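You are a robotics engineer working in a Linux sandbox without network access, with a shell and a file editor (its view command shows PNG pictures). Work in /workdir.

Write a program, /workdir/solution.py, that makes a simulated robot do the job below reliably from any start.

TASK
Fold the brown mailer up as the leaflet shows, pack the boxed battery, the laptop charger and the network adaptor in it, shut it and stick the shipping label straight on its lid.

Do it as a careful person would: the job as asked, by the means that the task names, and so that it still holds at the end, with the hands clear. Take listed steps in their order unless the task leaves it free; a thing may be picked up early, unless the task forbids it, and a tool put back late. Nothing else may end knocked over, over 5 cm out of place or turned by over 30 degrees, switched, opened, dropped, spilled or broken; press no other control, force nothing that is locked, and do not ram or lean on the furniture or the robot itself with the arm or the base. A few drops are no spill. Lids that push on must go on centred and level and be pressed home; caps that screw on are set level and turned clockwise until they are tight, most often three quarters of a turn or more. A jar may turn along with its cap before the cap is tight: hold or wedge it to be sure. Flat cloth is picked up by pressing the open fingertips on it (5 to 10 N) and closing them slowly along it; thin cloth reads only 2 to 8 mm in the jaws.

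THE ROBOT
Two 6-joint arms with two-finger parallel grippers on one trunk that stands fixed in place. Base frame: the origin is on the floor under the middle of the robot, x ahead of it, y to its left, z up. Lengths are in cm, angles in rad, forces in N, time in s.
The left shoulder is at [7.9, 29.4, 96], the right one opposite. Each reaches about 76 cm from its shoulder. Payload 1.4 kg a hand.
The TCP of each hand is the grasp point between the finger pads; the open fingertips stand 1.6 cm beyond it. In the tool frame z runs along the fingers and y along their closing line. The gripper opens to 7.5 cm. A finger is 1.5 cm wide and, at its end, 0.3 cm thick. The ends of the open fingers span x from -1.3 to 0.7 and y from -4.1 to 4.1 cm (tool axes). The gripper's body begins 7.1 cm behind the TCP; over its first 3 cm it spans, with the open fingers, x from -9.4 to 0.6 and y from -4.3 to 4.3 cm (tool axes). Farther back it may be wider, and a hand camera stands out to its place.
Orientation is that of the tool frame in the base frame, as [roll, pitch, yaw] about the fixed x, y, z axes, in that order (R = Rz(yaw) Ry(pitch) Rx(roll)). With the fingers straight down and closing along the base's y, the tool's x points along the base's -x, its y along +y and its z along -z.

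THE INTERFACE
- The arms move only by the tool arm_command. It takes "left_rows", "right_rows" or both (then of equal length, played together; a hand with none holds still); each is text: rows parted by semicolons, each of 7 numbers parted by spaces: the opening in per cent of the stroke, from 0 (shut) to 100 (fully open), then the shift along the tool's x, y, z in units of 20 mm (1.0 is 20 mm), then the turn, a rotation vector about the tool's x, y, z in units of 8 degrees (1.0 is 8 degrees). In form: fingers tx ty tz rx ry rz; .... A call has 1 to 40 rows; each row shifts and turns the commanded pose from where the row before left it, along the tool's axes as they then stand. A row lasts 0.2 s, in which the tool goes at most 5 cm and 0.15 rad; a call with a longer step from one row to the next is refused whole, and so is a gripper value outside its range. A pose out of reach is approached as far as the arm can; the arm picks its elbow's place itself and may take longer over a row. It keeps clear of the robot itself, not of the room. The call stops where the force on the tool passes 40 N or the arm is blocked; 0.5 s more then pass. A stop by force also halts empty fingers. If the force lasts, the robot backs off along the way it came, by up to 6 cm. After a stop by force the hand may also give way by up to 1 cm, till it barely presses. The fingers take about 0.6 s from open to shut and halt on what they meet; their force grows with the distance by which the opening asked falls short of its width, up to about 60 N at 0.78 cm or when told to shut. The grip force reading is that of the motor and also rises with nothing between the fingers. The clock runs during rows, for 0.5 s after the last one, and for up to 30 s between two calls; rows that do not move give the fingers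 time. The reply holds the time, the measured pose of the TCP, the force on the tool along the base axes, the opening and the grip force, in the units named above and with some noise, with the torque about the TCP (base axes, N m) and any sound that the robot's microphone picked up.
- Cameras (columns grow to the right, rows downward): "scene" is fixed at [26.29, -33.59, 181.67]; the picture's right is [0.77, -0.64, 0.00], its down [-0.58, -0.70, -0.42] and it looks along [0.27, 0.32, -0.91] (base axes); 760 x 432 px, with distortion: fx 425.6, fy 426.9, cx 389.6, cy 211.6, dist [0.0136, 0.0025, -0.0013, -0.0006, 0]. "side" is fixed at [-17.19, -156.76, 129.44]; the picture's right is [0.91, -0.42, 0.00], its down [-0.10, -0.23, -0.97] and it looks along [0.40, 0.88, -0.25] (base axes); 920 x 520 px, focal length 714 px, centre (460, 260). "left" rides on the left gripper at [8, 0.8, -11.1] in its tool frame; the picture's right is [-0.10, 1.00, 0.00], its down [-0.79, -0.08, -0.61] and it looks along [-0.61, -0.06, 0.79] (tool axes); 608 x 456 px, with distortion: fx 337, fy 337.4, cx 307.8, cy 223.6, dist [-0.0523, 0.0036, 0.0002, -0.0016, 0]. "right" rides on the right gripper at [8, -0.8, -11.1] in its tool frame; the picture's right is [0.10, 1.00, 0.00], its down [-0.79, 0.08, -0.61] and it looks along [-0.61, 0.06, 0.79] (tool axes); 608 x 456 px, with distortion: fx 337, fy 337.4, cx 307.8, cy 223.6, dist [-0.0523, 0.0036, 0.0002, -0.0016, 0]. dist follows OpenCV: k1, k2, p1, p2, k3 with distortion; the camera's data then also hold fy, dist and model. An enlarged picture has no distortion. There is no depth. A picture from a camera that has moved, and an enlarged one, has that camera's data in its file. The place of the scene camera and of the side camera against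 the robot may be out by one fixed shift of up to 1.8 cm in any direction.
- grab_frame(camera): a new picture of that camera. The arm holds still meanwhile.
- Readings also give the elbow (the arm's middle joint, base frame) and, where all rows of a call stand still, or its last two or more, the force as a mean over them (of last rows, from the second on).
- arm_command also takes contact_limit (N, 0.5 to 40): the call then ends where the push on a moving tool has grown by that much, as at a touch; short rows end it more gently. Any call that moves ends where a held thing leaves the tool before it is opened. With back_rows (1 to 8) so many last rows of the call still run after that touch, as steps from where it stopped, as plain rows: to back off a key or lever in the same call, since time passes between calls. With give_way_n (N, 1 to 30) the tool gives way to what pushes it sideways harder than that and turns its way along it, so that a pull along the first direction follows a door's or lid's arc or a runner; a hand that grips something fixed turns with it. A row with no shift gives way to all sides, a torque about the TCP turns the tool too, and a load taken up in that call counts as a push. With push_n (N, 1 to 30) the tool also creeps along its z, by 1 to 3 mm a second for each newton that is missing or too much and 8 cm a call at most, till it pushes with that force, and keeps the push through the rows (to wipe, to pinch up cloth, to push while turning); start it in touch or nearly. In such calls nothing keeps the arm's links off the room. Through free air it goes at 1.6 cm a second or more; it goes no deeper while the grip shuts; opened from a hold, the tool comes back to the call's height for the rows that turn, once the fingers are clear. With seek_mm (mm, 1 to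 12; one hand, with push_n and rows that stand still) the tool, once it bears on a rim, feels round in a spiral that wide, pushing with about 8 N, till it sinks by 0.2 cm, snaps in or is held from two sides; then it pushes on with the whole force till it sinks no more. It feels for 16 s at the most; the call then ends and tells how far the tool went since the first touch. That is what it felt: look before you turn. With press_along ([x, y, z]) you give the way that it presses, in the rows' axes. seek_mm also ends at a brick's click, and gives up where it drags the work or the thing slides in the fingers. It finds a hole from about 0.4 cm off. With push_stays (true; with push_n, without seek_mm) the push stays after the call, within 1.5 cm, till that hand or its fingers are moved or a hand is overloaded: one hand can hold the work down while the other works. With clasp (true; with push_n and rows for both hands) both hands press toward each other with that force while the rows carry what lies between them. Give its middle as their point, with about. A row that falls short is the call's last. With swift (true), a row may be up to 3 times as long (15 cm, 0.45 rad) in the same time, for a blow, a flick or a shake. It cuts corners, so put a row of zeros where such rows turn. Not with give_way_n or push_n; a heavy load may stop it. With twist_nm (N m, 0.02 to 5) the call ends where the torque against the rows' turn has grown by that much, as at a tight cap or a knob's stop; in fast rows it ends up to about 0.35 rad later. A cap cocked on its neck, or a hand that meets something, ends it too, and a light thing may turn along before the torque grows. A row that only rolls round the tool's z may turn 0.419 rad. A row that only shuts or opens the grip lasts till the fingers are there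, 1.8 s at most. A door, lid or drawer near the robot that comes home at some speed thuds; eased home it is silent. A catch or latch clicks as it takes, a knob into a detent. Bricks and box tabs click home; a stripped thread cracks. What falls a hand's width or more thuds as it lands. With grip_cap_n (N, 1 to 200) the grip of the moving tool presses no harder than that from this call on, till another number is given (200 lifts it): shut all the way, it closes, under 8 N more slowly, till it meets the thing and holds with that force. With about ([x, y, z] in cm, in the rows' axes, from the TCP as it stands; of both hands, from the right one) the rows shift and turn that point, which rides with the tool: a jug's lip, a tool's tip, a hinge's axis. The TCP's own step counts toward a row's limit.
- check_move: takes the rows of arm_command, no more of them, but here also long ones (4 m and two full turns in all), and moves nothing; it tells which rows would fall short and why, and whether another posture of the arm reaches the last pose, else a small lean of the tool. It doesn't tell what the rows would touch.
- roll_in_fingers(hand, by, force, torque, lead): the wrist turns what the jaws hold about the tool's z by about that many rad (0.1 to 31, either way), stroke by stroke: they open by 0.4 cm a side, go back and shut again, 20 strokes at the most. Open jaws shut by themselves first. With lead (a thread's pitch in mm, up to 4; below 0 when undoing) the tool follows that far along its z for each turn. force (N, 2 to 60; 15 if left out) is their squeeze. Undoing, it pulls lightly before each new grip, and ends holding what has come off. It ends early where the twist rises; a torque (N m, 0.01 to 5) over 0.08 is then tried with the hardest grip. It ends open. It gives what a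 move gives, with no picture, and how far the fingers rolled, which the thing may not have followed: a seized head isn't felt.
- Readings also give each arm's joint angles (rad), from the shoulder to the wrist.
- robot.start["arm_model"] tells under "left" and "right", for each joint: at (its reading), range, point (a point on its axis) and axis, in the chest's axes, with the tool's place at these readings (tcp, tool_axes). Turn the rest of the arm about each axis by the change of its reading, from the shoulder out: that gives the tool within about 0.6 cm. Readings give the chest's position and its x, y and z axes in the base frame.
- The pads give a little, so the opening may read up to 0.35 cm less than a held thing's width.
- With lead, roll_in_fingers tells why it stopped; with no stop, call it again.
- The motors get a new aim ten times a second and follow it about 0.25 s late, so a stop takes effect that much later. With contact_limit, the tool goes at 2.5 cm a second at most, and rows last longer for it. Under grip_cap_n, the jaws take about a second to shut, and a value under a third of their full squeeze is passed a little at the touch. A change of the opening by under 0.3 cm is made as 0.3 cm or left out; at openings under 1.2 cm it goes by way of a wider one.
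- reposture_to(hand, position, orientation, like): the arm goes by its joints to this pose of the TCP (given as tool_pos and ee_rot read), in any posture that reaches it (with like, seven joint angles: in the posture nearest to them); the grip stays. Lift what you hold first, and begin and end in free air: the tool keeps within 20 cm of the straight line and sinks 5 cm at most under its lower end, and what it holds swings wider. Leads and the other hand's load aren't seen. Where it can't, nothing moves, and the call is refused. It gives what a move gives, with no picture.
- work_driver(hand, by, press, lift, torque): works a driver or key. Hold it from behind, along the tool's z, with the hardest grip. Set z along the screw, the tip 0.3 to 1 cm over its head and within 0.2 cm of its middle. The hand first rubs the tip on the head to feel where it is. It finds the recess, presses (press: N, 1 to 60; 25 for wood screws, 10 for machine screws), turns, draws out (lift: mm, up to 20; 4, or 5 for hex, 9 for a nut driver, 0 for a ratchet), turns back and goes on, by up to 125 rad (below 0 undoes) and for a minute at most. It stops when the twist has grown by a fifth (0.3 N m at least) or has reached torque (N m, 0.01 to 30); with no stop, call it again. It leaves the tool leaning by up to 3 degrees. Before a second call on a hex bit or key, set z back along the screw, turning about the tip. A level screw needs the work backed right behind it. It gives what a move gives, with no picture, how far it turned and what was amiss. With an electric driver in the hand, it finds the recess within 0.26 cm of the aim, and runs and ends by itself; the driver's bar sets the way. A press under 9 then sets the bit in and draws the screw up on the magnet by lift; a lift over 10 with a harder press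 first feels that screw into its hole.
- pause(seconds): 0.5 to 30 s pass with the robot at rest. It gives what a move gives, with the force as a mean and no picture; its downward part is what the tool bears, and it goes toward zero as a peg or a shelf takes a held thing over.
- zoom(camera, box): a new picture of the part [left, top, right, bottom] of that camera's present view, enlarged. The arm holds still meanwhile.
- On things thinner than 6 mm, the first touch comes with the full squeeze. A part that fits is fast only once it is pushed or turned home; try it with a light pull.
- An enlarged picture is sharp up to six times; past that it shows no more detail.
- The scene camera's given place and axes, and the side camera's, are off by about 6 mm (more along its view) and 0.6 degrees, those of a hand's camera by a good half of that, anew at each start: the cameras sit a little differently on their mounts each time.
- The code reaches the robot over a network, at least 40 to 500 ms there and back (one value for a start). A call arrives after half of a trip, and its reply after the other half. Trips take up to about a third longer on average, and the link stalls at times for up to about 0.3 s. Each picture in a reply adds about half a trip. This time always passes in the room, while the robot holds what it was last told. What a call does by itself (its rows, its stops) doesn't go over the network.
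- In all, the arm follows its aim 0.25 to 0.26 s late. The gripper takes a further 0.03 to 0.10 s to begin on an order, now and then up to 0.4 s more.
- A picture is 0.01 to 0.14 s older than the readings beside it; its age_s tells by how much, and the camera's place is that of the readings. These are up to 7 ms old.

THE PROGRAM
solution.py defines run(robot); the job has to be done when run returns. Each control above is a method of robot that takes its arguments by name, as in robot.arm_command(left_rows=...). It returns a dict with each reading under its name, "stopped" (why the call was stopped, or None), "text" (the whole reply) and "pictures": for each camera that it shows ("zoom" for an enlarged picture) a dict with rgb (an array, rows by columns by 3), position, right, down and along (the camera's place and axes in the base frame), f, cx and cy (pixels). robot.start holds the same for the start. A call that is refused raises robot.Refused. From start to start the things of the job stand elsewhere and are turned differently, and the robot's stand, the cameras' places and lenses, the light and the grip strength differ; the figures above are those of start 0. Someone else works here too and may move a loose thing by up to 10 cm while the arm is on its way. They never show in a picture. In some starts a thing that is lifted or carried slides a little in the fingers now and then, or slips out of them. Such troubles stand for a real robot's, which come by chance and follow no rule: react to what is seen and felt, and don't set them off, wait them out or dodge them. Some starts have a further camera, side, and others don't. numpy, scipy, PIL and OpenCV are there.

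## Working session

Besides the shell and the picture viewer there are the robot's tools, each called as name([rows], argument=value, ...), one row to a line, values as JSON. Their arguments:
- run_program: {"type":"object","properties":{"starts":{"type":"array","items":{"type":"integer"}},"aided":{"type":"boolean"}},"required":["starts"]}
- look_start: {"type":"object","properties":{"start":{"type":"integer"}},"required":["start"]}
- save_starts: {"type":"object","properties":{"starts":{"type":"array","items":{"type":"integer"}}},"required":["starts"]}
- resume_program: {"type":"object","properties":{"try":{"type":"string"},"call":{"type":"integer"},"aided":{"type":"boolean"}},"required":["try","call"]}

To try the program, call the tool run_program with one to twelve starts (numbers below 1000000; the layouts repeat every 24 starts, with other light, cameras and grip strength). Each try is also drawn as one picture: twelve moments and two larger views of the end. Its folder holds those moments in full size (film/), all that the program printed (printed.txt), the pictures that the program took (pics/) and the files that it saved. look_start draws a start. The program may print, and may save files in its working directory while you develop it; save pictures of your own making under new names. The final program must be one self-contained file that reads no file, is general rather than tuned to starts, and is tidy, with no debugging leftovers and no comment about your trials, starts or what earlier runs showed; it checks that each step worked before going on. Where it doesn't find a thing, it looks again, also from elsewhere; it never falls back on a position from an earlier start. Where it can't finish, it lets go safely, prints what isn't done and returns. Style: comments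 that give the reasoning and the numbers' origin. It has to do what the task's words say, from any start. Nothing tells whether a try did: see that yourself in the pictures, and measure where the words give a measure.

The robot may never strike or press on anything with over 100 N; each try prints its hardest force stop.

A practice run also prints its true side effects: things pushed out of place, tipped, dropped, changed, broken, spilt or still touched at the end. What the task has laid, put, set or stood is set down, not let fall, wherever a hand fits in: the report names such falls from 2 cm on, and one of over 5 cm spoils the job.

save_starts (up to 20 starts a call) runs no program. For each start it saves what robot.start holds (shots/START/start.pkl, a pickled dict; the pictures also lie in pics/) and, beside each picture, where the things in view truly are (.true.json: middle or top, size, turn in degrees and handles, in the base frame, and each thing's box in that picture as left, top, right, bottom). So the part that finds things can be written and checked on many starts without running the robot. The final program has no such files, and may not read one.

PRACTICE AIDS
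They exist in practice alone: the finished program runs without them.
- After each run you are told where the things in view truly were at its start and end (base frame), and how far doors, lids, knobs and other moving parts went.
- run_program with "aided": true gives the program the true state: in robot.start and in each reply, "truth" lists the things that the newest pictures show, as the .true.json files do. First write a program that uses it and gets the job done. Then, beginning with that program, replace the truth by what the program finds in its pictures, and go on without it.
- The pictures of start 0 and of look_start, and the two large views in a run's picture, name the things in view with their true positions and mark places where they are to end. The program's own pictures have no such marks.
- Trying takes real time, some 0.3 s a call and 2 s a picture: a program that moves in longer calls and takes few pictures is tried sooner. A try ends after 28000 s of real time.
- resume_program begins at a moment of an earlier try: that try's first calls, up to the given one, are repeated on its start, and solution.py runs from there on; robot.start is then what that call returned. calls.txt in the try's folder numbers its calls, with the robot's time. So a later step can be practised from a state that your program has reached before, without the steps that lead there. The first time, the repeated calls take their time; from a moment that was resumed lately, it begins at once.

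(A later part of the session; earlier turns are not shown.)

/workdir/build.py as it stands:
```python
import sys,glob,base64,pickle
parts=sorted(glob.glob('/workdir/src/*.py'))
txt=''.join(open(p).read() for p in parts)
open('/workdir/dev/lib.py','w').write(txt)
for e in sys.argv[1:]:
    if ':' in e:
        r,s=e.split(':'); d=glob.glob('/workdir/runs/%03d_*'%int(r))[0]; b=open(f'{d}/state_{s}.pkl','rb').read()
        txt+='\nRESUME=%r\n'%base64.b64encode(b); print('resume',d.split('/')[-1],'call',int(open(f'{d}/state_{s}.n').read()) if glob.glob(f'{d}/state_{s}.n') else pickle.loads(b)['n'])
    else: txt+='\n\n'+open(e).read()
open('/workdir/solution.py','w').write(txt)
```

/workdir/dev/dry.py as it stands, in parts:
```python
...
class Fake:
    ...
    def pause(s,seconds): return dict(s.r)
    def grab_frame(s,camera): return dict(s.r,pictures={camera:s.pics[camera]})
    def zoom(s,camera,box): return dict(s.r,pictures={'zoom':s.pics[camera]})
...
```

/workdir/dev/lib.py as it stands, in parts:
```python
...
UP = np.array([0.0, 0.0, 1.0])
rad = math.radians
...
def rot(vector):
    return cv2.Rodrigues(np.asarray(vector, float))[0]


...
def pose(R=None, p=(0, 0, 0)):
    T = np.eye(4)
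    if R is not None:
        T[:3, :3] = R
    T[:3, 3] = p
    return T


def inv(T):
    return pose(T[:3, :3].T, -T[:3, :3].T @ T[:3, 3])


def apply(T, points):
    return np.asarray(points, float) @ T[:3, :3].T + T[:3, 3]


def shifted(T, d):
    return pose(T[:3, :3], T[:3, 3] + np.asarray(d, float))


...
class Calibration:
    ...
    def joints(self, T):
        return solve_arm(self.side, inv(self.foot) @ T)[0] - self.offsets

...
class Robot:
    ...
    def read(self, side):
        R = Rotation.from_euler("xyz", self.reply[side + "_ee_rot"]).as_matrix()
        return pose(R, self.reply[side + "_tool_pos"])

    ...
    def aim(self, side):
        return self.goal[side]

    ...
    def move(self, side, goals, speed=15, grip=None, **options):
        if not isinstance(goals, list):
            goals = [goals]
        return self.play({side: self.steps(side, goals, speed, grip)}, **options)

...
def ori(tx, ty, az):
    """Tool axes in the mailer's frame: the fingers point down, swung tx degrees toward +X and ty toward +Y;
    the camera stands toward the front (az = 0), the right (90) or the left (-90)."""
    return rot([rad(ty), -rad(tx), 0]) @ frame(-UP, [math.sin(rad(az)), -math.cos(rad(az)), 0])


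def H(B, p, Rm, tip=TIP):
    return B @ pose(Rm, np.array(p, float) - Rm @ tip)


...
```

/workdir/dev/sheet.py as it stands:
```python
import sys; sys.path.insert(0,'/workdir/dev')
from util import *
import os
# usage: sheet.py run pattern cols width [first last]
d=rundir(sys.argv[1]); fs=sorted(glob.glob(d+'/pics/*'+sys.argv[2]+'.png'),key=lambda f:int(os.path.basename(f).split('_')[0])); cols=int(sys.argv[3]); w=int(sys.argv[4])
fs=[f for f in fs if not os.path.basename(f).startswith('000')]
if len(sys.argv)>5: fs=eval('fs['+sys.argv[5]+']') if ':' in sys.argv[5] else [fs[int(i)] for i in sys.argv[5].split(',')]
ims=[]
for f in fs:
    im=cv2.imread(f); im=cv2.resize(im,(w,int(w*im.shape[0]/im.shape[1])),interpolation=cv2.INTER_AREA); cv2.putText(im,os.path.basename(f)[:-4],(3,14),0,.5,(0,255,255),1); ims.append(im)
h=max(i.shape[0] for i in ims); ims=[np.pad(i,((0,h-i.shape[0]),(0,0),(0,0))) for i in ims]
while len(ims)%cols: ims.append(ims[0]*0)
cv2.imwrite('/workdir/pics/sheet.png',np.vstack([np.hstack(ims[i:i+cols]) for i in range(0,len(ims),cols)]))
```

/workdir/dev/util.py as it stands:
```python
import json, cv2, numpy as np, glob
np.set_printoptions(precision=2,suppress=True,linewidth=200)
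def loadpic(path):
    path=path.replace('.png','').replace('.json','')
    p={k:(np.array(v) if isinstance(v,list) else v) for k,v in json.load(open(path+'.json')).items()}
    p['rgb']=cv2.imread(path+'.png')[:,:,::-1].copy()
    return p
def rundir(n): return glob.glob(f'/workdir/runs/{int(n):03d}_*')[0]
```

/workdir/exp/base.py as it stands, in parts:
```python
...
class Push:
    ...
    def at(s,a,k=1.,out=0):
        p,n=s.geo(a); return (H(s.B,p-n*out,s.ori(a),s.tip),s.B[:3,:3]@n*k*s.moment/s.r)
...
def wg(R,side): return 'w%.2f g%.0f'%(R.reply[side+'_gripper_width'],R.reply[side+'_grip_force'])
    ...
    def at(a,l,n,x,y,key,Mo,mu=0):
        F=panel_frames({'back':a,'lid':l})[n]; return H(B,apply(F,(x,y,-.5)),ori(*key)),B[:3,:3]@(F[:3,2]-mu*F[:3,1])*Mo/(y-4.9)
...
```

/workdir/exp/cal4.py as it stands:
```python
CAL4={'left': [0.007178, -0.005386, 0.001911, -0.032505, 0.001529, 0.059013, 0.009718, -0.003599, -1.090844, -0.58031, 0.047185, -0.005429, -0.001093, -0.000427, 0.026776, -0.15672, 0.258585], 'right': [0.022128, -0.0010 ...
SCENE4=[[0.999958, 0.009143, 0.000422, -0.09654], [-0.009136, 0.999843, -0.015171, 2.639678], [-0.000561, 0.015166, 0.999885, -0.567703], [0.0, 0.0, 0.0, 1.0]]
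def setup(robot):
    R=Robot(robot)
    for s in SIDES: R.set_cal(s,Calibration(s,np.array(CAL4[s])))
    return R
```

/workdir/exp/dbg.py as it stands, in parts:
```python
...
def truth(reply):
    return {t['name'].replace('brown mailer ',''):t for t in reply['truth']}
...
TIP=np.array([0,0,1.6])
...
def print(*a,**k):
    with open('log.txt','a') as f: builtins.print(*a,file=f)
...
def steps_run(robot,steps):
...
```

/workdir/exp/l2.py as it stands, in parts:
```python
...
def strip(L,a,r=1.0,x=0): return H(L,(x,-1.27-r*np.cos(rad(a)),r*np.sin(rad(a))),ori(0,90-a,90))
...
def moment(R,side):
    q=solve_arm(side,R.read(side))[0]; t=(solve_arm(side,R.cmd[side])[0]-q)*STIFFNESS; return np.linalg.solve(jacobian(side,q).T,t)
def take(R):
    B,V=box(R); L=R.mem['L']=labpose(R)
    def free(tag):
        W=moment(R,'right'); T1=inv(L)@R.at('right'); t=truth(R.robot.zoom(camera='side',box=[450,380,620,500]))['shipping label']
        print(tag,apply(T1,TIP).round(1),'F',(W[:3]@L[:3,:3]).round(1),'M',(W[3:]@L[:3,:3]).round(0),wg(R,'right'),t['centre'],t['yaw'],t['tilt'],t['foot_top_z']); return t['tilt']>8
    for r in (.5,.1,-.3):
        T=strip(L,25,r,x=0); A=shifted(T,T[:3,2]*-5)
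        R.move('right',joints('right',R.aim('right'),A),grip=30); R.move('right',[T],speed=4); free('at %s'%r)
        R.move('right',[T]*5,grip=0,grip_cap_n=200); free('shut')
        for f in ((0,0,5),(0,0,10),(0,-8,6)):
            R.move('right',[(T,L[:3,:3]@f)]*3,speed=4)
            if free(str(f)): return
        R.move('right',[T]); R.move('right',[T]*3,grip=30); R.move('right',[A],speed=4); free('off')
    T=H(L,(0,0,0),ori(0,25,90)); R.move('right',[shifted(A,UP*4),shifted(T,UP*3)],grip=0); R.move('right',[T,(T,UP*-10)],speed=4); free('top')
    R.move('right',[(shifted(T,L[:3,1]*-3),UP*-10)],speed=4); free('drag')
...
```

run_program(starts=[4], aided=true)

```text
start 4: the program ran to its end; ended at 46 s after 38 calls; force stops 0; side effects: sp label is still touched; picture: runs/079_start4/film.png
truly, at the start (base frame, cm): brown mailer middle [45.3, 2.2, 74.1], turned -81.0 degrees; boxed battery middle [56.8, 41.1, 74.8], turned -91.0 degrees; brown mailer inside top [45.7, 2.2, 74.3], turned -81.0 degrees; laptop charger middle [33.1, 35.3, 75.1], turned 85.0 degrees; network adaptor middle [58.2, -16.3, 74.8], turned 33.0 degrees; shipping label middle [58.4, -30.0, 81.5], turned -102.0 degrees; brown mailer left front ear middle [35.1, 12.9, 74.1], turned to -0.0 degrees (shut 90.0, open 0.0); brown mailer left inner wall middle [42.0, 23.8, 74.1], turned to 0.0 degrees (shut 90.0, open 0.0); brown mailer left wall top middle [42.6, 19.9, 74.1], turned to 0.0 degrees (shut 90.0, open 0.0); brown mailer left outer wall middle [43.2, 16.0, 74.1], turned to -0.0 degrees (shut 90.0, open 0.0); brown mailer left back ear middle [51.7, 15.4, 74.1], turned to 0.0 degrees (shut 90.0, open 0.0); brown mailer front wall middle [36.8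, 0.9, 74.1], turned to -0.0 degrees (shut 90.0, open 0.0); brown mailer left lid wing middle [60.1, 16.4, 74.1], turned to 0.0 degrees (shut 90.0, open 0.0); brown mailer back wall middle [53.7, 3.4, 74.1], turned to -0.0 degrees (shut 90.0, open 0.0); brown mailer right inner wall middle [48.5, -19.5, 74.1], turned to 0.0 degrees (shut 90.0, open 0.0); brown mailer right front ear middle [38.8, -11.1, 74.1], turned to -0.0 degrees (shut 90.0, open 0.0)
truly, at the end (base frame, cm): brown mailer middle [45.3, 2.2, 74.1], turned -81.0 degrees; boxed battery middle [56.8, 41.1, 74.8], turned -91.0 degrees; brown mailer inside top [45.7, 2.2, 74.3], turned -81.0 degrees; laptop charger middle [33.1, 35.3, 75.1], turned 85.0 degrees; network adaptor middle [58.2, -16.3, 74.8], turned 33.0 degrees; shipping label middle [60.3, -30.2, 84.4], turned -106.0 degrees; label feeder middle [62.8, -30.9, 77.7], turned -101.0 degrees; brown mailer right inner wall middle [48.5, -19.5, 74.1], turned to 0.0 degrees (shut 90.0, open 0.0); brown mailer right wall top middle [48.0, -15.6, 74.1], turned to 0.0 degrees (shut 90.0, open 0.0); brown mailer right outer wall middle [47.4, -11.7, 74.1], turned to -0.0 degrees (shut 90.0, open 0.0); brown mailer right back ear middle [55.4, -8.6, 74.1], turned to 0.0 degrees (shut 90.0, open 0.0); brown mailer right lid wing middle [63.7, -7.0, 74.1], turned to 0.0 degrees (shut 90.0, open 0.0); brown mailer left front ear middle [35.1, 12.9, 74.1], turned to -0.0 degrees (shut 90.0, open 0.0); brown mailer left inner wall middle [42.0, 23.8, 74.1], turned to 0.0 degrees (shut 90.0, open 0.0); brown mailer left wall top middle [42.6, 19.9, 74.1], turned to 0.0 degrees (shut 90.0, open 0.0); brown mailer left outer wall middle [43.2, 16.0, 74.1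], turned to -0.0 degrees (shut 90.0, open 0.0)
truly, parts that move: brown mailer left front ear turns from 90 (shut) to 0 (open) degrees: -0 at the start, -0 to -0 on the way, -0 at the end; brown mailer left inner wall turns from 90 (shut) to 0 (open) degrees: 0 at the start, 0 to 0 on the way, 0 at the end; brown mailer left wall top turns from 90 (shut) to 0 (open) degrees: 0 at the start, 0 to 0 on the way, 0 at the end; brown mailer left outer wall turns from 90 (shut) to 0 (open) degrees: -0 at the start, -0 to -0 on the way, -0 at the end; brown mailer left back ear turns from 90 (shut) to 0 (open) degrees: 0 at the start, 0 to 0 on the way, 0 at the end; brown mailer front wall turns from 90 (shut) to 0 (open) degrees: -0 at the start, -0 to -0 on the way, -0 at the end; brown mailer left lid wing turns from 90 (shut) to 0 (open) degrees: 0 at the start, 0 to 0 on the way, 0 at the end; brown mailer back wall turns from 90 (shut) to 0 (open) degrees: -0 at the start, -0 to -0 on the way, -0 at the end
```

```bash
cd /workdir; dev/log 150
```

```text
== take
 shipping label [58.4, -30.0, 81.5] -102.0 0 in box [33.9 7.9 7.5]
at 0.5 [-0. -1.8 0.5] F [-0.3 2.9 -2.7] M [32. -16. -6.] w2.25 g0 [58.4, -30.0, 81.5] -102.0 0 [81.5, 81.6]
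shut [-0.2 -1.8 0.6] F [-0. 2.6 -2.4] M [25. -5. -8.] w0.03 g49 [58.4, -30.1, 82.1] -102.0 0 [81.5, 82.7]
(0, 0, 5) [-0.1 -1.7 0.7] F [-0.5 3.6 2.3] M [12. -9. -19.] w0.03 g49 [58.4, -30.1, 82.1] -102.0 0 [81.5, 82.7]
(0, 0, 10) [-0.1 -1.6 0.9] F [-0.2 3.1 6.8] M [26. -6. -12.] w0.03 g48 [58.4, -30.1, 82.1] -102.0 0 [81.5, 82.7]
(0, -8, 6) [-0.3 -1.8 0.7] F [0.1 -3.6 2.8] M [14. -5. -11.] w0.03 g48 [58.4, -30.1, 82.1] -102.0 0 [81.5, 82.7]
off [-0.1 -6.1 2.2] F [-0. -2.2 2.5] M [-39. 8. -4.] w2.22 g0 [58.4, -30.0, 81.5] -102.0 0 [81.5, 81.6]
at 0.1 [-0.1 -1.4 0.2] F [0.4 1.1 -1.8] M [35. -5. 9.] w2.22 g0 [58.4, -30.0, 81.5] -102.0 0 [81.5, 81.6]
shut [-0.1 -1.4 0.4] F [1.4 0.9 -1.7] M [31. 12. 36.] w0.03 g51 [58.4, -30.1, 82.1] -102.0 0 [81.5, 82.7]
(0, 0, 5) [-0.1 -1.3 0.6] F [1. 1.7 3.] M [23. 9. 25.] w0.03 g51 [58.4, -30.1, 82.1] -102.0 0 [81.5, 82.7]
(0, 0, 10) [-0.1 -1.3 0.8] F [0.9 2.2 7.1] M [33. 8. 20.] w0.03 g50 [58.4, -30.1, 82.1] -102.0 0 [81.5, 82.7]
(0, -8, 6) [-0.3 -1.5 0.5] F [1.8 -4.5 3.3] M [16. 16. 31.] w0.03 g51 [58.4, -30.1, 82.1] -102.0 0 [81.5, 82.7]
off [0.1 -5.8 1.9] F [-0.1 -2.3 2.9] M [-43. 11. -2.] w2.22 g0 [58.4, -30.0, 81.5] -102.0 0 [81.5, 81.6]
at -0.3 [0. -1.3 -0.2] F [0.3 3.1 -2.1] M [26. -7. 8.] w2.22 g0 [58.1, -30.2, 82.3] -104.0 39 [79.4, 85.3]
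shut [-0.1 -1. 0.5] F [1.1 3.2 -2.4] M [11. 6. 24.] w0.00 g48 [58.8, -30.3, 82.0] -105.0 1 [81.3, 82.7]
(0, 0, 5) [-0.5 0.5 3.8] F [0.3 1.2 -0.5] M [17. -3. 3.] w0.00 g48 [60.3, -30.2, 84.4] -106.0 14 [83.1, 85.8]
```

```bash
cd /workdir; ls runs/079*/pics | grep png | tr '\n' ' '; python3 dev/sheet.py 79 zoom 3 640 6,7,11,12,13,14
```

```text
000_left.png 000_right.png 000_scene.png 000_side.png 001_scene.png 005_zoom.png 007_zoom.png 009_zoom.png 012_zoom.png 014_zoom.png 019_zoom.png 023_zoom.png 025_zoom.png 027_zoom.png 030_zoom.png 032_zoom.png 037_zoom.png 041_zoom.png 043_zoom.png 045_zoom.png 
```

View /workdir/pics/sheet.png

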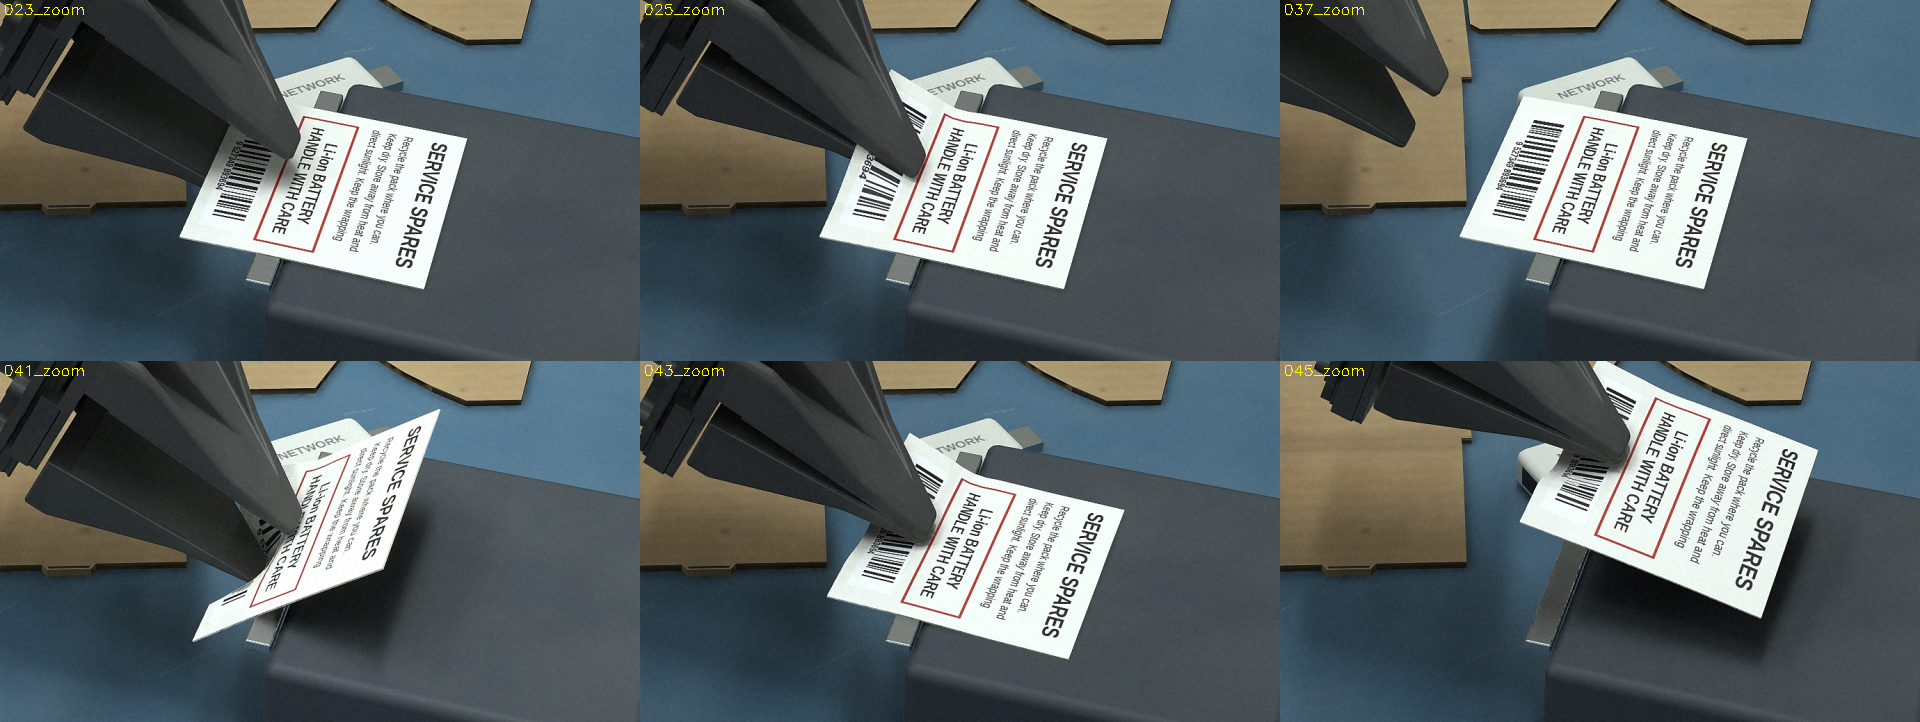

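```bash
cd /workdir; python3 - <<'E'
s=open('exp/l2.py').read()
s=s[:s.index("    for r in (.5,.1,-.3):")]+'''    T=strip(L,30,.5,x=-.3); A=shifted(T,T[:3,2]*-5)
    R.move('right',joints('right',R.aim('right'),A),grip=36); R.move('right',[T],speed=4); free('at')
    R.move('right',[T]*5,grip=0,grip_cap_n=200); free('shut')
    for f in ((0,0,-15),(0,0,-22),(0,0,-29),(0,0,-35),(0,-12,-28),(0,-20,-26),(0,-27,-24),(0,0,-20),(0,16,-20),(0,24,-22),(0,0,-20),(15,0,-22),(-15,0,-22),(0,0,4)):
        st=R.move('right',[(T,L[:3,:3]@f)]*3,speed=4)
        if free(str(f)+str(st)[:50]): return
def run(robot): SHOW[:]=['xx']; steps_run(robot,[take])
'''
open('exp/l4.py','w').write(s)
E
EXTRA="exp/l4.py" dev/b >/dev/null
```

```text
(no output)
```

run_program(starts=[4], aided=true)

```text
start 4: the program ran to its end; ended at 47 s after 34 calls; force stops 7, the hardest at 49 N; side effects: sp label is still touched; picture: runs/080_start4/film.png
truly, at the start (base frame, cm): brown mailer middle [45.3, 2.2, 74.1], turned -81.0 degrees; boxed battery middle [56.8, 41.1, 74.8], turned -91.0 degrees; brown mailer inside top [45.7, 2.2, 74.3], turned -81.0 degrees; laptop charger middle [33.1, 35.3, 75.1], turned 85.0 degrees; network adaptor middle [58.2, -16.3, 74.8], turned 33.0 degrees; shipping label middle [58.4, -30.0, 81.5], turned -102.0 degrees; brown mailer left front ear middle [35.1, 12.9, 74.1], turned to -0.0 degrees (shut 90.0, open 0.0); brown mailer left inner wall middle [42.0, 23.8, 74.1], turned to 0.0 degrees (shut 90.0, open 0.0); brown mailer left wall top middle [42.6, 19.9, 74.1], turned to 0.0 degrees (shut 90.0, open 0.0); brown mailer left outer wall middle [43.2, 16.0, 74.1], turned to -0.0 degrees (shut 90.0, open 0.0); brown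 mailer left back ear middle [51.7, 15.4, 74.1], turned to 0.0 degrees (shut 90.0, open 0.0); brown mailer front wall middle [36.8, 0.9, 74.1], turned to -0.0 degrees (shut 90.0, open 0.0); brown mailer left lid wing middle [60.1, 16.4, 74.1], turned to 0.0 degrees (shut 90.0, open 0.0); brown mailer back wall middle [53.7, 3.4, 74.1], turned to -0.0 degrees (shut 90.0, open 0.0); brown mailer right inner wall middle [48.5, -19.5, 74.1], turned to 0.0 degrees (shut 90.0, open 0.0); brown mailer right front ear middle [38.8, -11.1, 74.1], turned to -0.0 degrees (shut 90.0, open 0.0)
truly, at the end (base frame, cm): brown mailer middle [45.3, 2.2, 74.1], turned -81.0 degrees; boxed battery middle [56.8, 41.1, 74.8], turned -91.0 degrees; brown mailer inside top [45.7, 2.2, 74.3], turned -81.0 degrees; laptop charger middle [33.1, 35.3, 75.1], turned 85.0 degrees; network adaptor middle [58.2, -16.3, 74.8], turned 33.0 degrees; shipping label middle [56.1, -29.5, 82.2], turned -96.0 degrees; label feeder middle [60.5, -30.0, 77.7], turned -96.0 degrees; brown mailer right inner wall middle [48.5, -19.5, 74.1], turned to 0.0 degrees (shut 90.0, open 0.0); brown mailer right wall top middle [48.0, -15.6, 74.1], turned to 0.0 degrees (shut 90.0, open 0.0); brown mailer right outer wall middle [47.4, -11.7, 74.1], turned to -0.0 degrees (shut 90.0, open 0.0); brown mailer right back ear middle [55.4, -8.6, 74.1], turned to 0.0 degrees (shut 90.0, open 0.0); brown mailer right front ear middle [38.8, -11.1, 74.1], turned to -0.0 degrees (shut 90.0, open 0.0); brown mailer right lid wing middle [63.7, -7.0, 74.1], turned to 0.0 degrees (shut 90.0, open 0.0); brown mailer left front ear middle [35.1, 12.9, 74.1], turned to -0.0 degrees (shut 90.0, open 0.0); brown mailer left inner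 wall middle [42.0, 23.8, 74.1], turned to 0.0 degrees (shut 90.0, open 0.0); brown mailer left wall top middle [42.6, 19.9, 74.1], turned to 0.0 degrees (shut 90.0, open 0.0)
truly, parts that move: brown mailer left front ear turns from 90 (shut) to 0 (open) degrees: -0 at the start, -0 to -0 on the way, -0 at the end; brown mailer left inner wall turns from 90 (shut) to 0 (open) degrees: 0 at the start, 0 to 0 on the way, 0 at the end; brown mailer left wall top turns from 90 (shut) to 0 (open) degrees: 0 at the start, 0 to 0 on the way, 0 at the end; brown mailer left outer wall turns from 90 (shut) to 0 (open) degrees: -0 at the start, -0 to -0 on the way, -0 at the end; brown mailer left back ear turns from 90 (shut) to 0 (open) degrees: 0 at the start, 0 to 0 on the way, 0 at the end; brown mailer front wall turns from 90 (shut) to 0 (open) degrees: -0 at the start, -0 to -0 on the way, -0 at the end; brown mailer left lid wing turns from 90 (shut) to 0 (open) degrees: 0 at the start, 0 to 0 on the way, 0 at the end; brown mailer back wall turns from 90 (shut) to 0 (open) degrees: -0 at the start, -0 to -0 on the way, -0 at the end
```

```bash
cd /workdir; dev/log 190
```

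```text
== take
 shipping label [58.4, -30.0, 81.5] -102.0 0 in box [33.9 7.9 7.5]
at [-0.3 -2. 0.3] F [0.1 3.4 -2.6] M [25. -11. 3.] w2.73 g0 [58.4, -30.0, 81.5] -102.0 0 [81.5, 81.6]
shut [-0.3 -1.7 0.6] F [-0. 2.6 -2.3] M [14. 0. -3.] w0.03 g49 [58.4, -30.1, 82.2] -102.0 0 [81.5, 82.9]
(0, 0, -15)None [-0.2 -2.2 -0.2] F [-1.8 5.1 -16.9] M [-22. -24. -52.] w0.03 g49 [58.4, -30.1, 82.2] -102.0 0 [81.5, 82.8]
(0, 0, -22)None [-0.1 -2.5 -0.8] F [-1.1 3.5 -21.6] M [-49. -13. -39.] w0.03 g49 [58.4, -30.1, 82.2] -102.0 0 [81.5, 82.8]
(0, 0, -29)stopped in row 5 (right hand): the arm was blocked [-0.2 -2.1 0.5] F [0. 0. 0.] M [0. 0. 0.] w0.03 g50 [58.1, -30.0, 82.1] -101.0 0 [81.5, 82.8]
(0, 0, -35)stopped in row 13 (right hand): the arm was blocke [-0.2 -2.6 0.5] F [0. 0. 0.] M [0. 0. 0.] w0.03 g49 [57.6, -29.9, 82.2] -100.0 0 [81.5, 82.8]
(0, -12, -28)stopped in row 13 (right hand): the arm was blocke [-0.1 -3.1 0.5] F [0. 0. 0.] M [0. 0. 0.] w0.03 g49 [57.2, -29.7, 82.2] -99.0 0 [81.5, 82.9]
(0, -20, -26)stopped in row 13 (right hand): the arm was blocke [-0.1 -3.8 0.5] F [0. 0. 0.] M [0. 0. 0.] w0.03 g50 [56.5, -29.6, 82.2] -98.0 0 [81.5, 82.9]
(0, -27, -24)stopped in row 13 (right hand): the arm was blocke [-0. -4.3 0.6] F [0. 0. 0.] M [0. 0. 0.] w0.03 g50 [56.1, -29.5, 82.2] -96.0 0 [81.5, 82.9]
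(0, 0, -20)stopped in row 8 (right hand): the force on the to [-0. -4.2 0.7] F [0. 0. 0.] M [0. 0. 0.] w0.03 g49 [56.1, -29.5, 82.2] -96.0 0 [81.5, 83.0]
(0, 16, -20)stopped in row 9 (right hand): the force on the to [-0. -4.2 0.7] F [0. 0. 0.] M [0. 0. 0.] w0.03 g49 [56.1, -29.5, 82.2] -96.0 0 [81.5, 83.0]
(0, 24, -22)stopped in row 10 (right hand): the force on the t [-0. -4.2 0.7] F [0. 0. 0.] M [0. 0. 0.] w0.03 g48 [56.1, -29.5, 82.2] -96.0 0 [81.5, 82.9]
(0, 0, -20)stopped in row 9 (right hand): the force on the to [-0. -4.3 0.6] F [0. 0. 0.] M [0. 0. 0.] w0.03 g49 [56.1, -29.5, 82.2] -96.0 0 [81.5, 82.9]
(15, 0, -22)stopped in row 11 (right hand): the force on the t [0. -4.2 0.6] F [0. 0. 0.] M [0. 0. 0.] w0.03 g49 [56.1, -29.5, 82.2] -96.0 0 [81.5, 82.9]
(-15, 0, -22)stopped in row 11 (right hand): the force on the t [-0.2 -4.3 0.6] F [0. 0. 0.] M [0. 0. 0.] w0.03 g49 [56.1, -29.5, 82.2] -96.0 0 [81.5, 82.9]
(0, 0, 4)stopped in row 6 (right hand): the force on the to [-0. -4.2 0.7] F [0. 0. 0.] M [0. 0. 0.] w0.03 g49 [56.1, -29.5, 82.2] -96.0 0 [81.5, 82.9]
```

```bash
cd /workdir; cat > solution.py <<'E'
def run(robot):
    out=open('log.txt','w')
    for i in range(4):
        r=robot.pause(seconds=1.0)
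        z=robot.zoom(camera='side',box=[490,410,570,455])
        print(r['clock'],r['right_tool_pos'],r['right_gripper_width'],[(t['centre'],t['tilt']) for t in z['truth'] if 'label' in t['name']],file=out)
    print(r['text'],file=out)
E
```

```text
(no output)
```

resume_program(try="073_start4", call=7, aided=true)

```text
start 4: the program ran to its end; ended at 19 s after 8 calls; force stops 0; side effects: sp label is still touched; picture: runs/081_start4/film.png
truly, at the start (base frame, cm): brown mailer middle [45.3, 2.2, 74.1], turned -81.0 degrees; boxed battery middle [56.8, 41.1, 74.8], turned -91.0 degrees; brown mailer inside top [45.7, 2.2, 74.3], turned -81.0 degrees; laptop charger middle [33.1, 35.3, 75.1], turned 85.0 degrees; network adaptor middle [58.2, -16.3, 74.8], turned 33.0 degrees; shipping label middle [58.4, -30.0, 81.5], turned -102.0 degrees; brown mailer left front ear middle [35.1, 12.9, 74.1], turned to -0.0 degrees (shut 90.0, open 0.0); brown mailer left inner wall middle [42.0, 23.8, 74.1], turned to 0.0 degrees (shut 90.0, open 0.0); brown mailer left wall top middle [42.6, 19.9, 74.1], turned to 0.0 degrees (shut 90.0, open 0.0); brown mailer left outer wall middle [43.2, 16.0, 74.1], turned to -0.0 degrees (shut 90.0, open 0.0); brown mailer left back ear middle [51.7, 15.4, 74.1], turned to 0.0 degrees (shut 90.0, open 0.0); brown mailer front wall middle [36.8, 0.9, 74.1], turned to -0.0 degrees (shut 90.0, open 0.0); brown mailer left lid wing middle [60.1, 16.4, 74.1], turned to 0.0 degrees (shut 90.0, open 0.0); brown mailer back wall middle [53.7, 3.4, 74.1], turned to -0.0 degrees (shut 90.0, open 0.0); brown mailer right inner wall middle [48.5, -19.5, 74.1], turned to 0.0 degrees (shut 90.0, open 0.0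); brown mailer right front ear middle [38.8, -11.1, 74.1], turned to -0.0 degrees (shut 90.0, open 0.0)
truly, at the end (base frame, cm): brown mailer middle [45.3, 2.2, 74.1], turned -81.0 degrees; boxed battery middle [56.8, 41.1, 74.8], turned -91.0 degrees; brown mailer inside top [45.7, 2.2, 74.3], turned -81.0 degrees; laptop charger middle [33.1, 35.3, 75.1], turned 85.0 degrees; network adaptor middle [58.2, -16.3, 74.8], turned 33.0 degrees; shipping label middle [58.4, -30.1, 82.2], turned -102.0 degrees; label feeder middle [62.8, -30.9, 77.7], turned -102.0 degrees; brown mailer right inner wall middle [48.5, -19.5, 74.1], turned to 0.0 degrees (shut 90.0, open 0.0); brown mailer right wall top middle [48.0, -15.6, 74.1], turned to 0.0 degrees (shut 90.0, open 0.0); brown mailer right outer wall middle [47.4, -11.7, 74.1], turned to -0.0 degrees (shut 90.0, open 0.0); brown mailer right back ear middle [55.4, -8.6, 74.1], turned to 0.0 degrees (shut 90.0, open 0.0); brown mailer right front ear middle [38.8, -11.1, 74.1], turned to -0.0 degrees (shut 90.0, open 0.0); brown mailer right lid wing middle [63.7, -7.0, 74.1], turned to 0.0 degrees (shut 90.0, open 0.0); brown mailer left front ear middle [35.1, 12.9, 74.1], turned to -0.0 degrees (shut 90.0, open 0.0); brown mailer left inner wall middle [42.0, 23.8, 74.1], turned to 0.0 degrees (shut 90.0, open 0.0); brown mailer left wall top middle [42.6, 19.9, 74.1], turned to 0.0 degrees (shut 90.0, open 0.0)
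truly, parts that move: brown mailer left front ear turns from 90 (shut) to 0 (open) degrees: -0 at the start, -0 to -0 on the way, -0 at the end; brown mailer left inner wall turns from 90 (shut) to 0 (open) degrees: 0 at the start, 0 to 0 on the way, 0 at the end; brown mailer left wall top turns from 90 (shut) to 0 (open) degrees: 0 at the start, 0 to 0 on the way, 0 at the end; brown mailer left outer wall turns from 90 (shut) to 0 (open) degrees: -0 at the start, -0 to -0 on the way, -0 at the end; brown mailer left back ear turns from 90 (shut) to 0 (open) degrees: 0 at the start, 0 to 0 on the way, 0 at the end; brown mailer front wall turns from 90 (shut) to 0 (open) degrees: -0 at the start, -0 to -0 on the way, -0 at the end; brown mailer left lid wing turns from 90 (shut) to 0 (open) degrees: 0 at the start, 0 to 0 on the way, 0 at the end; brown mailer back wall turns from 90 (shut) to 0 (open) degrees: -0 at the start, -0 to -0 on the way, -0 at the end
```

```bash
cd /workdir; dev/log 400
```

```text
13.3 [54.77, -29.35, 83.38] 0.03 [([58.4, -30.1, 82.2], 0), ([62.8, -30.9, 77.7], 0)]
15.2 [54.78, -29.34, 83.38] 0.03 [([58.4, -30.1, 82.2], 0), ([62.8, -30.9, 77.7], 0)]
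17.0 [54.78, -29.34, 83.39] 0.03 [([58.4, -30.1, 82.2], 0), ([62.8, -30.9, 77.7], 0)]
18.9 [54.78, -29.34, 83.38] 0.03 [([58.4, -30.1, 82.2], 0), ([62.8, -30.9, 77.7], 0)]
clock: 18.9
left_tool_pos: [32.77, 22.15, 99.03]
left_ee_rot: [3.135, 0.0, -3.14]
left_contact_force: [0.0, 0.1, -0.1]
left_mean force: [0.07, 0.07, -0.09]
left_ft_torque: [0.0, -0.02, -0.01]
left_gripper_width: 7.5
left_grip_force: 0.2
left_joint angles: [0.25, 0.19, 0.0, 1.576, 1.377, 1.578, 0.251]
left_elbow: [12.79, 28.3, 121.89]
right_tool_pos: [54.78, -29.34, 83.38]
right_ee_rot: [-2.077, 0.017, -1.682]
right_contact_force: [-4.6, 3.2, -2.4]
right_mean force: [-4.39, 3.03, -2.29]
right_ft_torque: [0.24, 0.0, -0.2]
right_gripper_width: 0.03
right_grip_force: 48.7
right_joint angles: [0.185, 0.618, 0.0, 2.281, -0.803, 1.822, -1.408]
right_elbow: [23.01, -26.8, 117.5]
chest position: [-0.03, -0.0, 95.97]
chest axes: [[1.0, 0.0, 0.0002], [0.0, 1.0, 0.0], [-0.0002, 0.0, 1.0]]
```

```bash
cd /workdir; python3 - <<'E'
s=open('exp/l4.py').read()
s=s[:s.index("    T=strip(L,30,.5,x=-.3)")]+'''    T=H(L,(0,0,0),ori(0,40,90)); R.move('right',joints('right',R.aim('right'),shifted(T,UP*3)),grip=0); R.move('right',[T,(T,UP*-3)],speed=3); free('top')
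    R.move('right',[(T,UP*-8)],speed=3); free('top')
    R.move('right',[T,shifted(T,UP*3)],speed=3); free('off')
    T=strip(L,30,1,x=0); A=shifted(T,T[:3,2]*-5)
    R.move('right',[A],grip=44); R.move('right',[T],speed=4); free('at')
    R.move('right',[T]*5,grip=0,grip_cap_n=200); free('shut')
    R.move('right',[shifted(T,UP*2)],speed=4); free('up')
def run(robot): SHOW[:]=['xx']; steps_run(robot,[take])
'''
open('exp/l4.py','w').write(s)
E
EXTRA="exp/l4.py" dev/b >/dev/null
```

```text
(no output)
```

run_program(starts=[4], aided=true)

```text
start 4: the program ran to its end; ended at 18 s after 15 calls; force stops 0; side effects: sp label is still touched; picture: runs/082_start4/film.png
truly, at the start (base frame, cm): brown mailer middle [45.3, 2.2, 74.1], turned -81.0 degrees; boxed battery middle [56.8, 41.1, 74.8], turned -91.0 degrees; brown mailer inside top [45.7, 2.2, 74.3], turned -81.0 degrees; laptop charger middle [33.1, 35.3, 75.1], turned 85.0 degrees; network adaptor middle [58.2, -16.3, 74.8], turned 33.0 degrees; shipping label middle [58.4, -30.0, 81.5], turned -102.0 degrees; brown mailer left front ear middle [35.1, 12.9, 74.1], turned to -0.0 degrees (shut 90.0, open 0.0); brown mailer left inner wall middle [42.0, 23.8, 74.1], turned to 0.0 degrees (shut 90.0, open 0.0); brown mailer left wall top middle [42.6, 19.9, 74.1], turned to 0.0 degrees (shut 90.0, open 0.0); brown mailer left outer wall middle [43.2, 16.0, 74.1], turned to -0.0 degrees (shut 90.0, open 0.0); brown mailer left back ear middle [51.7, 15.4, 74.1], turned to 0.0 degrees (shut 90.0, open 0.0); brown mailer front wall middle [36.8, 0.9, 74.1], turned to -0.0 degrees (shut 90.0, open 0.0); brown mailer left lid wing middle [60.1, 16.4, 74.1], turned to 0.0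 degrees (shut 90.0, open 0.0); brown mailer back wall middle [53.7, 3.4, 74.1], turned to -0.0 degrees (shut 90.0, open 0.0); brown mailer right inner wall middle [48.5, -19.5, 74.1], turned to 0.0 degrees (shut 90.0, open 0.0); brown mailer right front ear middle [38.8, -11.1, 74.1], turned to -0.0 degrees (shut 90.0, open 0.0)
truly, at the end (base frame, cm): brown mailer middle [45.3, 2.2, 74.1], turned -81.0 degrees; boxed battery middle [56.8, 41.1, 74.8], turned -91.0 degrees; brown mailer inside top [45.7, 2.2, 74.3], turned -81.0 degrees; laptop charger middle [33.1, 35.3, 75.1], turned 85.0 degrees; network adaptor middle [58.2, -16.3, 74.8], turned 33.0 degrees; shipping label middle [58.4, -30.1, 82.2], turned -102.0 degrees; label feeder middle [62.8, -30.9, 77.7], turned -102.0 degrees; brown mailer right inner wall middle [48.5, -19.5, 74.1], turned to 0.0 degrees (shut 90.0, open 0.0); brown mailer right wall top middle [48.0, -15.6, 74.1], turned to 0.0 degrees (shut 90.0, open 0.0); brown mailer right outer wall middle [47.4, -11.7, 74.1], turned to -0.0 degrees (shut 90.0, open 0.0); brown mailer right back ear middle [55.4, -8.6, 74.1], turned to 0.0 degrees (shut 90.0, open 0.0); brown mailer right front ear middle [38.8, -11.1, 74.1], turned to -0.0 degrees (shut 90.0, open 0.0); brown mailer right lid wing middle [63.7, -7.0, 74.1], turned to 0.0 degrees (shut 90.0, open 0.0); brown mailer left front ear middle [35.1, 12.9, 74.1], turned to -0.0 degrees (shut 90.0, open 0.0); brown mailer left inner wall middle [42.0, 23.8, 74.1], turned to 0.0 degrees (shut 90.0, open 0.0); brown mailer left wall top middle [42.6, 19.9, 74.1], turned to 0.0 degrees (shut 90.0, open 0.0)
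truly, parts that move: brown mailer left front ear turns from 90 (shut) to 0 (open) degrees: -0 at the start, -0 to -0 on the way, -0 at the end; brown mailer left inner wall turns from 90 (shut) to 0 (open) degrees: 0 at the start, 0 to 0 on the way, 0 at the end; brown mailer left wall top turns from 90 (shut) to 0 (open) degrees: 0 at the start, 0 to 0 on the way, 0 at the end; brown mailer left outer wall turns from 90 (shut) to 0 (open) degrees: -0 at the start, -0 to -0 on the way, -0 at the end; brown mailer left back ear turns from 90 (shut) to 0 (open) degrees: 0 at the start, 0 to 0 on the way, 0 at the end; brown mailer front wall turns from 90 (shut) to 0 (open) degrees: -0 at the start, -0 to -0 on the way, -0 at the end; brown mailer left lid wing turns from 90 (shut) to 0 (open) degrees: 0 at the start, 0 to 0 on the way, 0 at the end; brown mailer back wall turns from 90 (shut) to 0 (open) degrees: -0 at the start, -0 to -0 on the way, -0 at the end
```

```bash
cd /workdir; dev/log 190
```

```text
== take
 shipping label [58.4, -30.0, 81.5] -102.0 0 in box [33.9 7.9 7.5]
top [-0.1 -0.1 0.2] F [-0.1 1.9 -4.5] M [-6. -7. -5.] w0.00 g37 [58.4, -30.0, 81.5] -102.0 0 [81.5, 81.6]
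top [0. -0.2 0.] F [0.5 -1.3 -9.4] M [66. 6. 15.] w0.00 g37 [58.4, -30.0, 81.5] -102.0 0 [81.5, 81.6]
off [0.1 -0.1 2.5] F [-0.5 1.7 2.5] M [-87. -3. -13.] w0.00 g38 [58.4, -30.0, 81.5] -102.0 0 [81.5, 81.6]
at [0.1 -2.3 0.5] F [-1. 3.2 -2.] M [6. -20. -23.] w3.30 g0 [58.4, -30.0, 81.5] -102.0 0 [81.5, 81.6]
shut [0. -2.5 1.] F [0.5 6.6 -4.4] M [14. 1. 8.] w0.03 g52 [58.4, -30.1, 82.2] -102.0 0 [81.5, 82.8]
up [0. -2.4 1.2] F [2.7 -4.3 9.6] M [-160. 57. 55.] w0.03 g52 [58.4, -30.1, 82.2] -102.0 0 [81.5, 82.9]
```

```bash
cd /workdir; python3 - <<'E'
s=open('exp/l4.py').read()
s=s[:s.index("def take")]+'''class Skip:
    def __init__(s,r,n): s._r=r; s.k=n; s.start=r.start; s.Refused=r.Refused
    def __getattr__(s,name):
        def g(**k):
            s.k-=1
            return getattr(s._r,name)(**k) if s.k<0 else dict(s.start,stopped=None)
        return g
def run(robot):
    SHOW[:]=['xx']; R=setup(Skip(robot,1)); L=pose(rot(UP*rad(-102)),[58.4,-30,81.5]); T=strip(L,30); C=L@pose(p=(0,-2.5,0))
    tw=lambda a:(C@pose(rot(UP*rad(a)))@inv(C)@T,UP*4)
    R.grip['right']=0; R.goal['right']=tw(5)[0]; R.move('right',[tw(5)])
    def free(tag):
        W=moment(R,'right'); T1=inv(L)@R.at('right'); t=truth(R.robot.zoom(camera='side',box=[490,410,570,455]))['shipping label']
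        print(tag,apply(T1,TIP).round(2),'F',(W[:3]@L[:3,:3]).round(1),'M',(W[3:]@L[:3,:3]).round(0),wg(R,'right'),t['centre'],t['yaw'],t['tilt'],t['foot_top_z']); return t['tilt']>4
    for a in (6,7,8,9,10,11,12,14,16,18,20):
        R.move('right',[tw(a)]*4,speed=4)
        if free(a): break
    R.robot.grab_frame(camera='right')
'''
open('exp/l5.py','w').write(s)
E
python3 build.py exp/dbg.py exp/cal4.py exp/base.py exp/e.py exp/pack.py exp/l5.py
```

```text
(no output)
```

resume_program(try="073_start4", call=7, aided=true)

```text
start 4: the program ran to its end; ended at 19 s after 9 calls; force stops 0; side effects: sp label is still touched; picture: runs/083_start4/film.png
truly, at the start (base frame, cm): brown mailer middle [45.3, 2.2, 74.1], turned -81.0 degrees; boxed battery middle [56.8, 41.1, 74.8], turned -91.0 degrees; brown mailer inside top [45.7, 2.2, 74.3], turned -81.0 degrees; laptop charger middle [33.1, 35.3, 75.1], turned 85.0 degrees; network adaptor middle [58.2, -16.3, 74.8], turned 33.0 degrees; shipping label middle [58.4, -30.0, 81.5], turned -102.0 degrees; brown mailer left front ear middle [35.1, 12.9, 74.1], turned to -0.0 degrees (shut 90.0, open 0.0); brown mailer left inner wall middle [42.0, 23.8, 74.1], turned to 0.0 degrees (shut 90.0, open 0.0); brown mailer left wall top middle [42.6, 19.9, 74.1], turned to 0.0 degrees (shut 90.0, open 0.0); brown mailer left outer wall middle [43.2, 16.0, 74.1], turned to -0.0 degrees (shut 90.0, open 0.0); brown mailer left back ear middle [51.7, 15.4, 74.1], turned to 0.0 degrees (shut 90.0, open 0.0); brown mailer front wall middle [36.8, 0.9, 74.1], turned to -0.0 degrees (shut 90.0, open 0.0); brown mailer left lid wing middle [60.1, 16.4, 74.1], turned to 0.0 degrees (shut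 90.0, open 0.0); brown mailer back wall middle [53.7, 3.4, 74.1], turned to -0.0 degrees (shut 90.0, open 0.0); brown mailer right inner wall middle [48.5, -19.5, 74.1], turned to 0.0 degrees (shut 90.0, open 0.0); brown mailer right front ear middle [38.8, -11.1, 74.1], turned to -0.0 degrees (shut 90.0, open 0.0)
truly, at the end (base frame, cm): brown mailer middle [45.3, 2.2, 74.1], turned -81.0 degrees; boxed battery middle [56.8, 41.1, 74.8], turned -91.0 degrees; brown mailer inside top [45.7, 2.2, 74.3], turned -81.0 degrees; laptop charger middle [33.1, 35.3, 75.1], turned 85.0 degrees; network adaptor middle [58.2, -16.3, 74.8], turned 33.0 degrees; shipping label middle [60.0, -30.1, 84.0], turned -99.0 degrees; label feeder middle [62.8, -30.9, 77.7], turned -102.0 degrees; brown mailer right inner wall middle [48.5, -19.5, 74.1], turned to 0.0 degrees (shut 90.0, open 0.0); brown mailer right wall top middle [48.0, -15.6, 74.1], turned to 0.0 degrees (shut 90.0, open 0.0); brown mailer right outer wall middle [47.4, -11.7, 74.1], turned to -0.0 degrees (shut 90.0, open 0.0); brown mailer right back ear middle [55.4, -8.6, 74.1], turned to 0.0 degrees (shut 90.0, open 0.0); brown mailer right lid wing middle [63.7, -7.0, 74.1], turned to 0.0 degrees (shut 90.0, open 0.0); brown mailer left front ear middle [35.1, 12.9, 74.1], turned to -0.0 degrees (shut 90.0, open 0.0); brown mailer left inner wall middle [42.0, 23.8, 74.1], turned to 0.0 degrees (shut 90.0, open 0.0); brown mailer left wall top middle [42.6, 19.9, 74.1], turned to 0.0 degrees (shut 90.0, open 0.0); brown mailer right front ear middle [38.8, -11.1, 74.1], turned to -0.0 degrees (shut 90.0, open 0.0)
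truly, parts that move: brown mailer left front ear turns from 90 (shut) to 0 (open) degrees: -0 at the start, -0 to -0 on the way, -0 at the end; brown mailer left inner wall turns from 90 (shut) to 0 (open) degrees: 0 at the start, 0 to 0 on the way, 0 at the end; brown mailer left wall top turns from 90 (shut) to 0 (open) degrees: 0 at the start, 0 to 0 on the way, 0 at the end; brown mailer left outer wall turns from 90 (shut) to 0 (open) degrees: -0 at the start, -0 to -0 on the way, -0 at the end; brown mailer left back ear turns from 90 (shut) to 0 (open) degrees: 0 at the start, 0 to 0 on the way, 0 at the end; brown mailer front wall turns from 90 (shut) to 0 (open) degrees: -0 at the start, -0 to -0 on the way, -0 at the end; brown mailer left lid wing turns from 90 (shut) to 0 (open) degrees: 0 at the start, 0 to 0 on the way, 0 at the end; brown mailer back wall turns from 90 (shut) to 0 (open) degrees: -0 at the start, -0 to -0 on the way, -0 at the end
```

```bash
cd /workdir; dev/log 190
```

```text
6 [-0.11 -2.37 1.12] F [2.6 7.3 2.1] M [-61. 2. 74.] w0.03 g49 [58.4, -30.1, 82.2] -102.0 0 [81.5, 82.8]
7 [-0.12 -2.36 1.12] F [3.1 7. 2.1] M [-54. 4. 92.] w0.03 g48 [58.4, -30.1, 82.2] -102.0 0 [81.5, 82.8]
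8 [-0.13 -2.35 1.1] F [2.2 7.7 2.] M [-64. -14. 73.] w0.03 g49 [58.4, -30.1, 82.2] -102.0 0 [81.5, 82.9]
9 [-0.38 -0.86 3.34] F [0.6 1.7 2.1] M [-56. -4. 20.] w0.03 g48 [60.0, -30.1, 84.0] -99.0 12 [82.8, 85.1]
```

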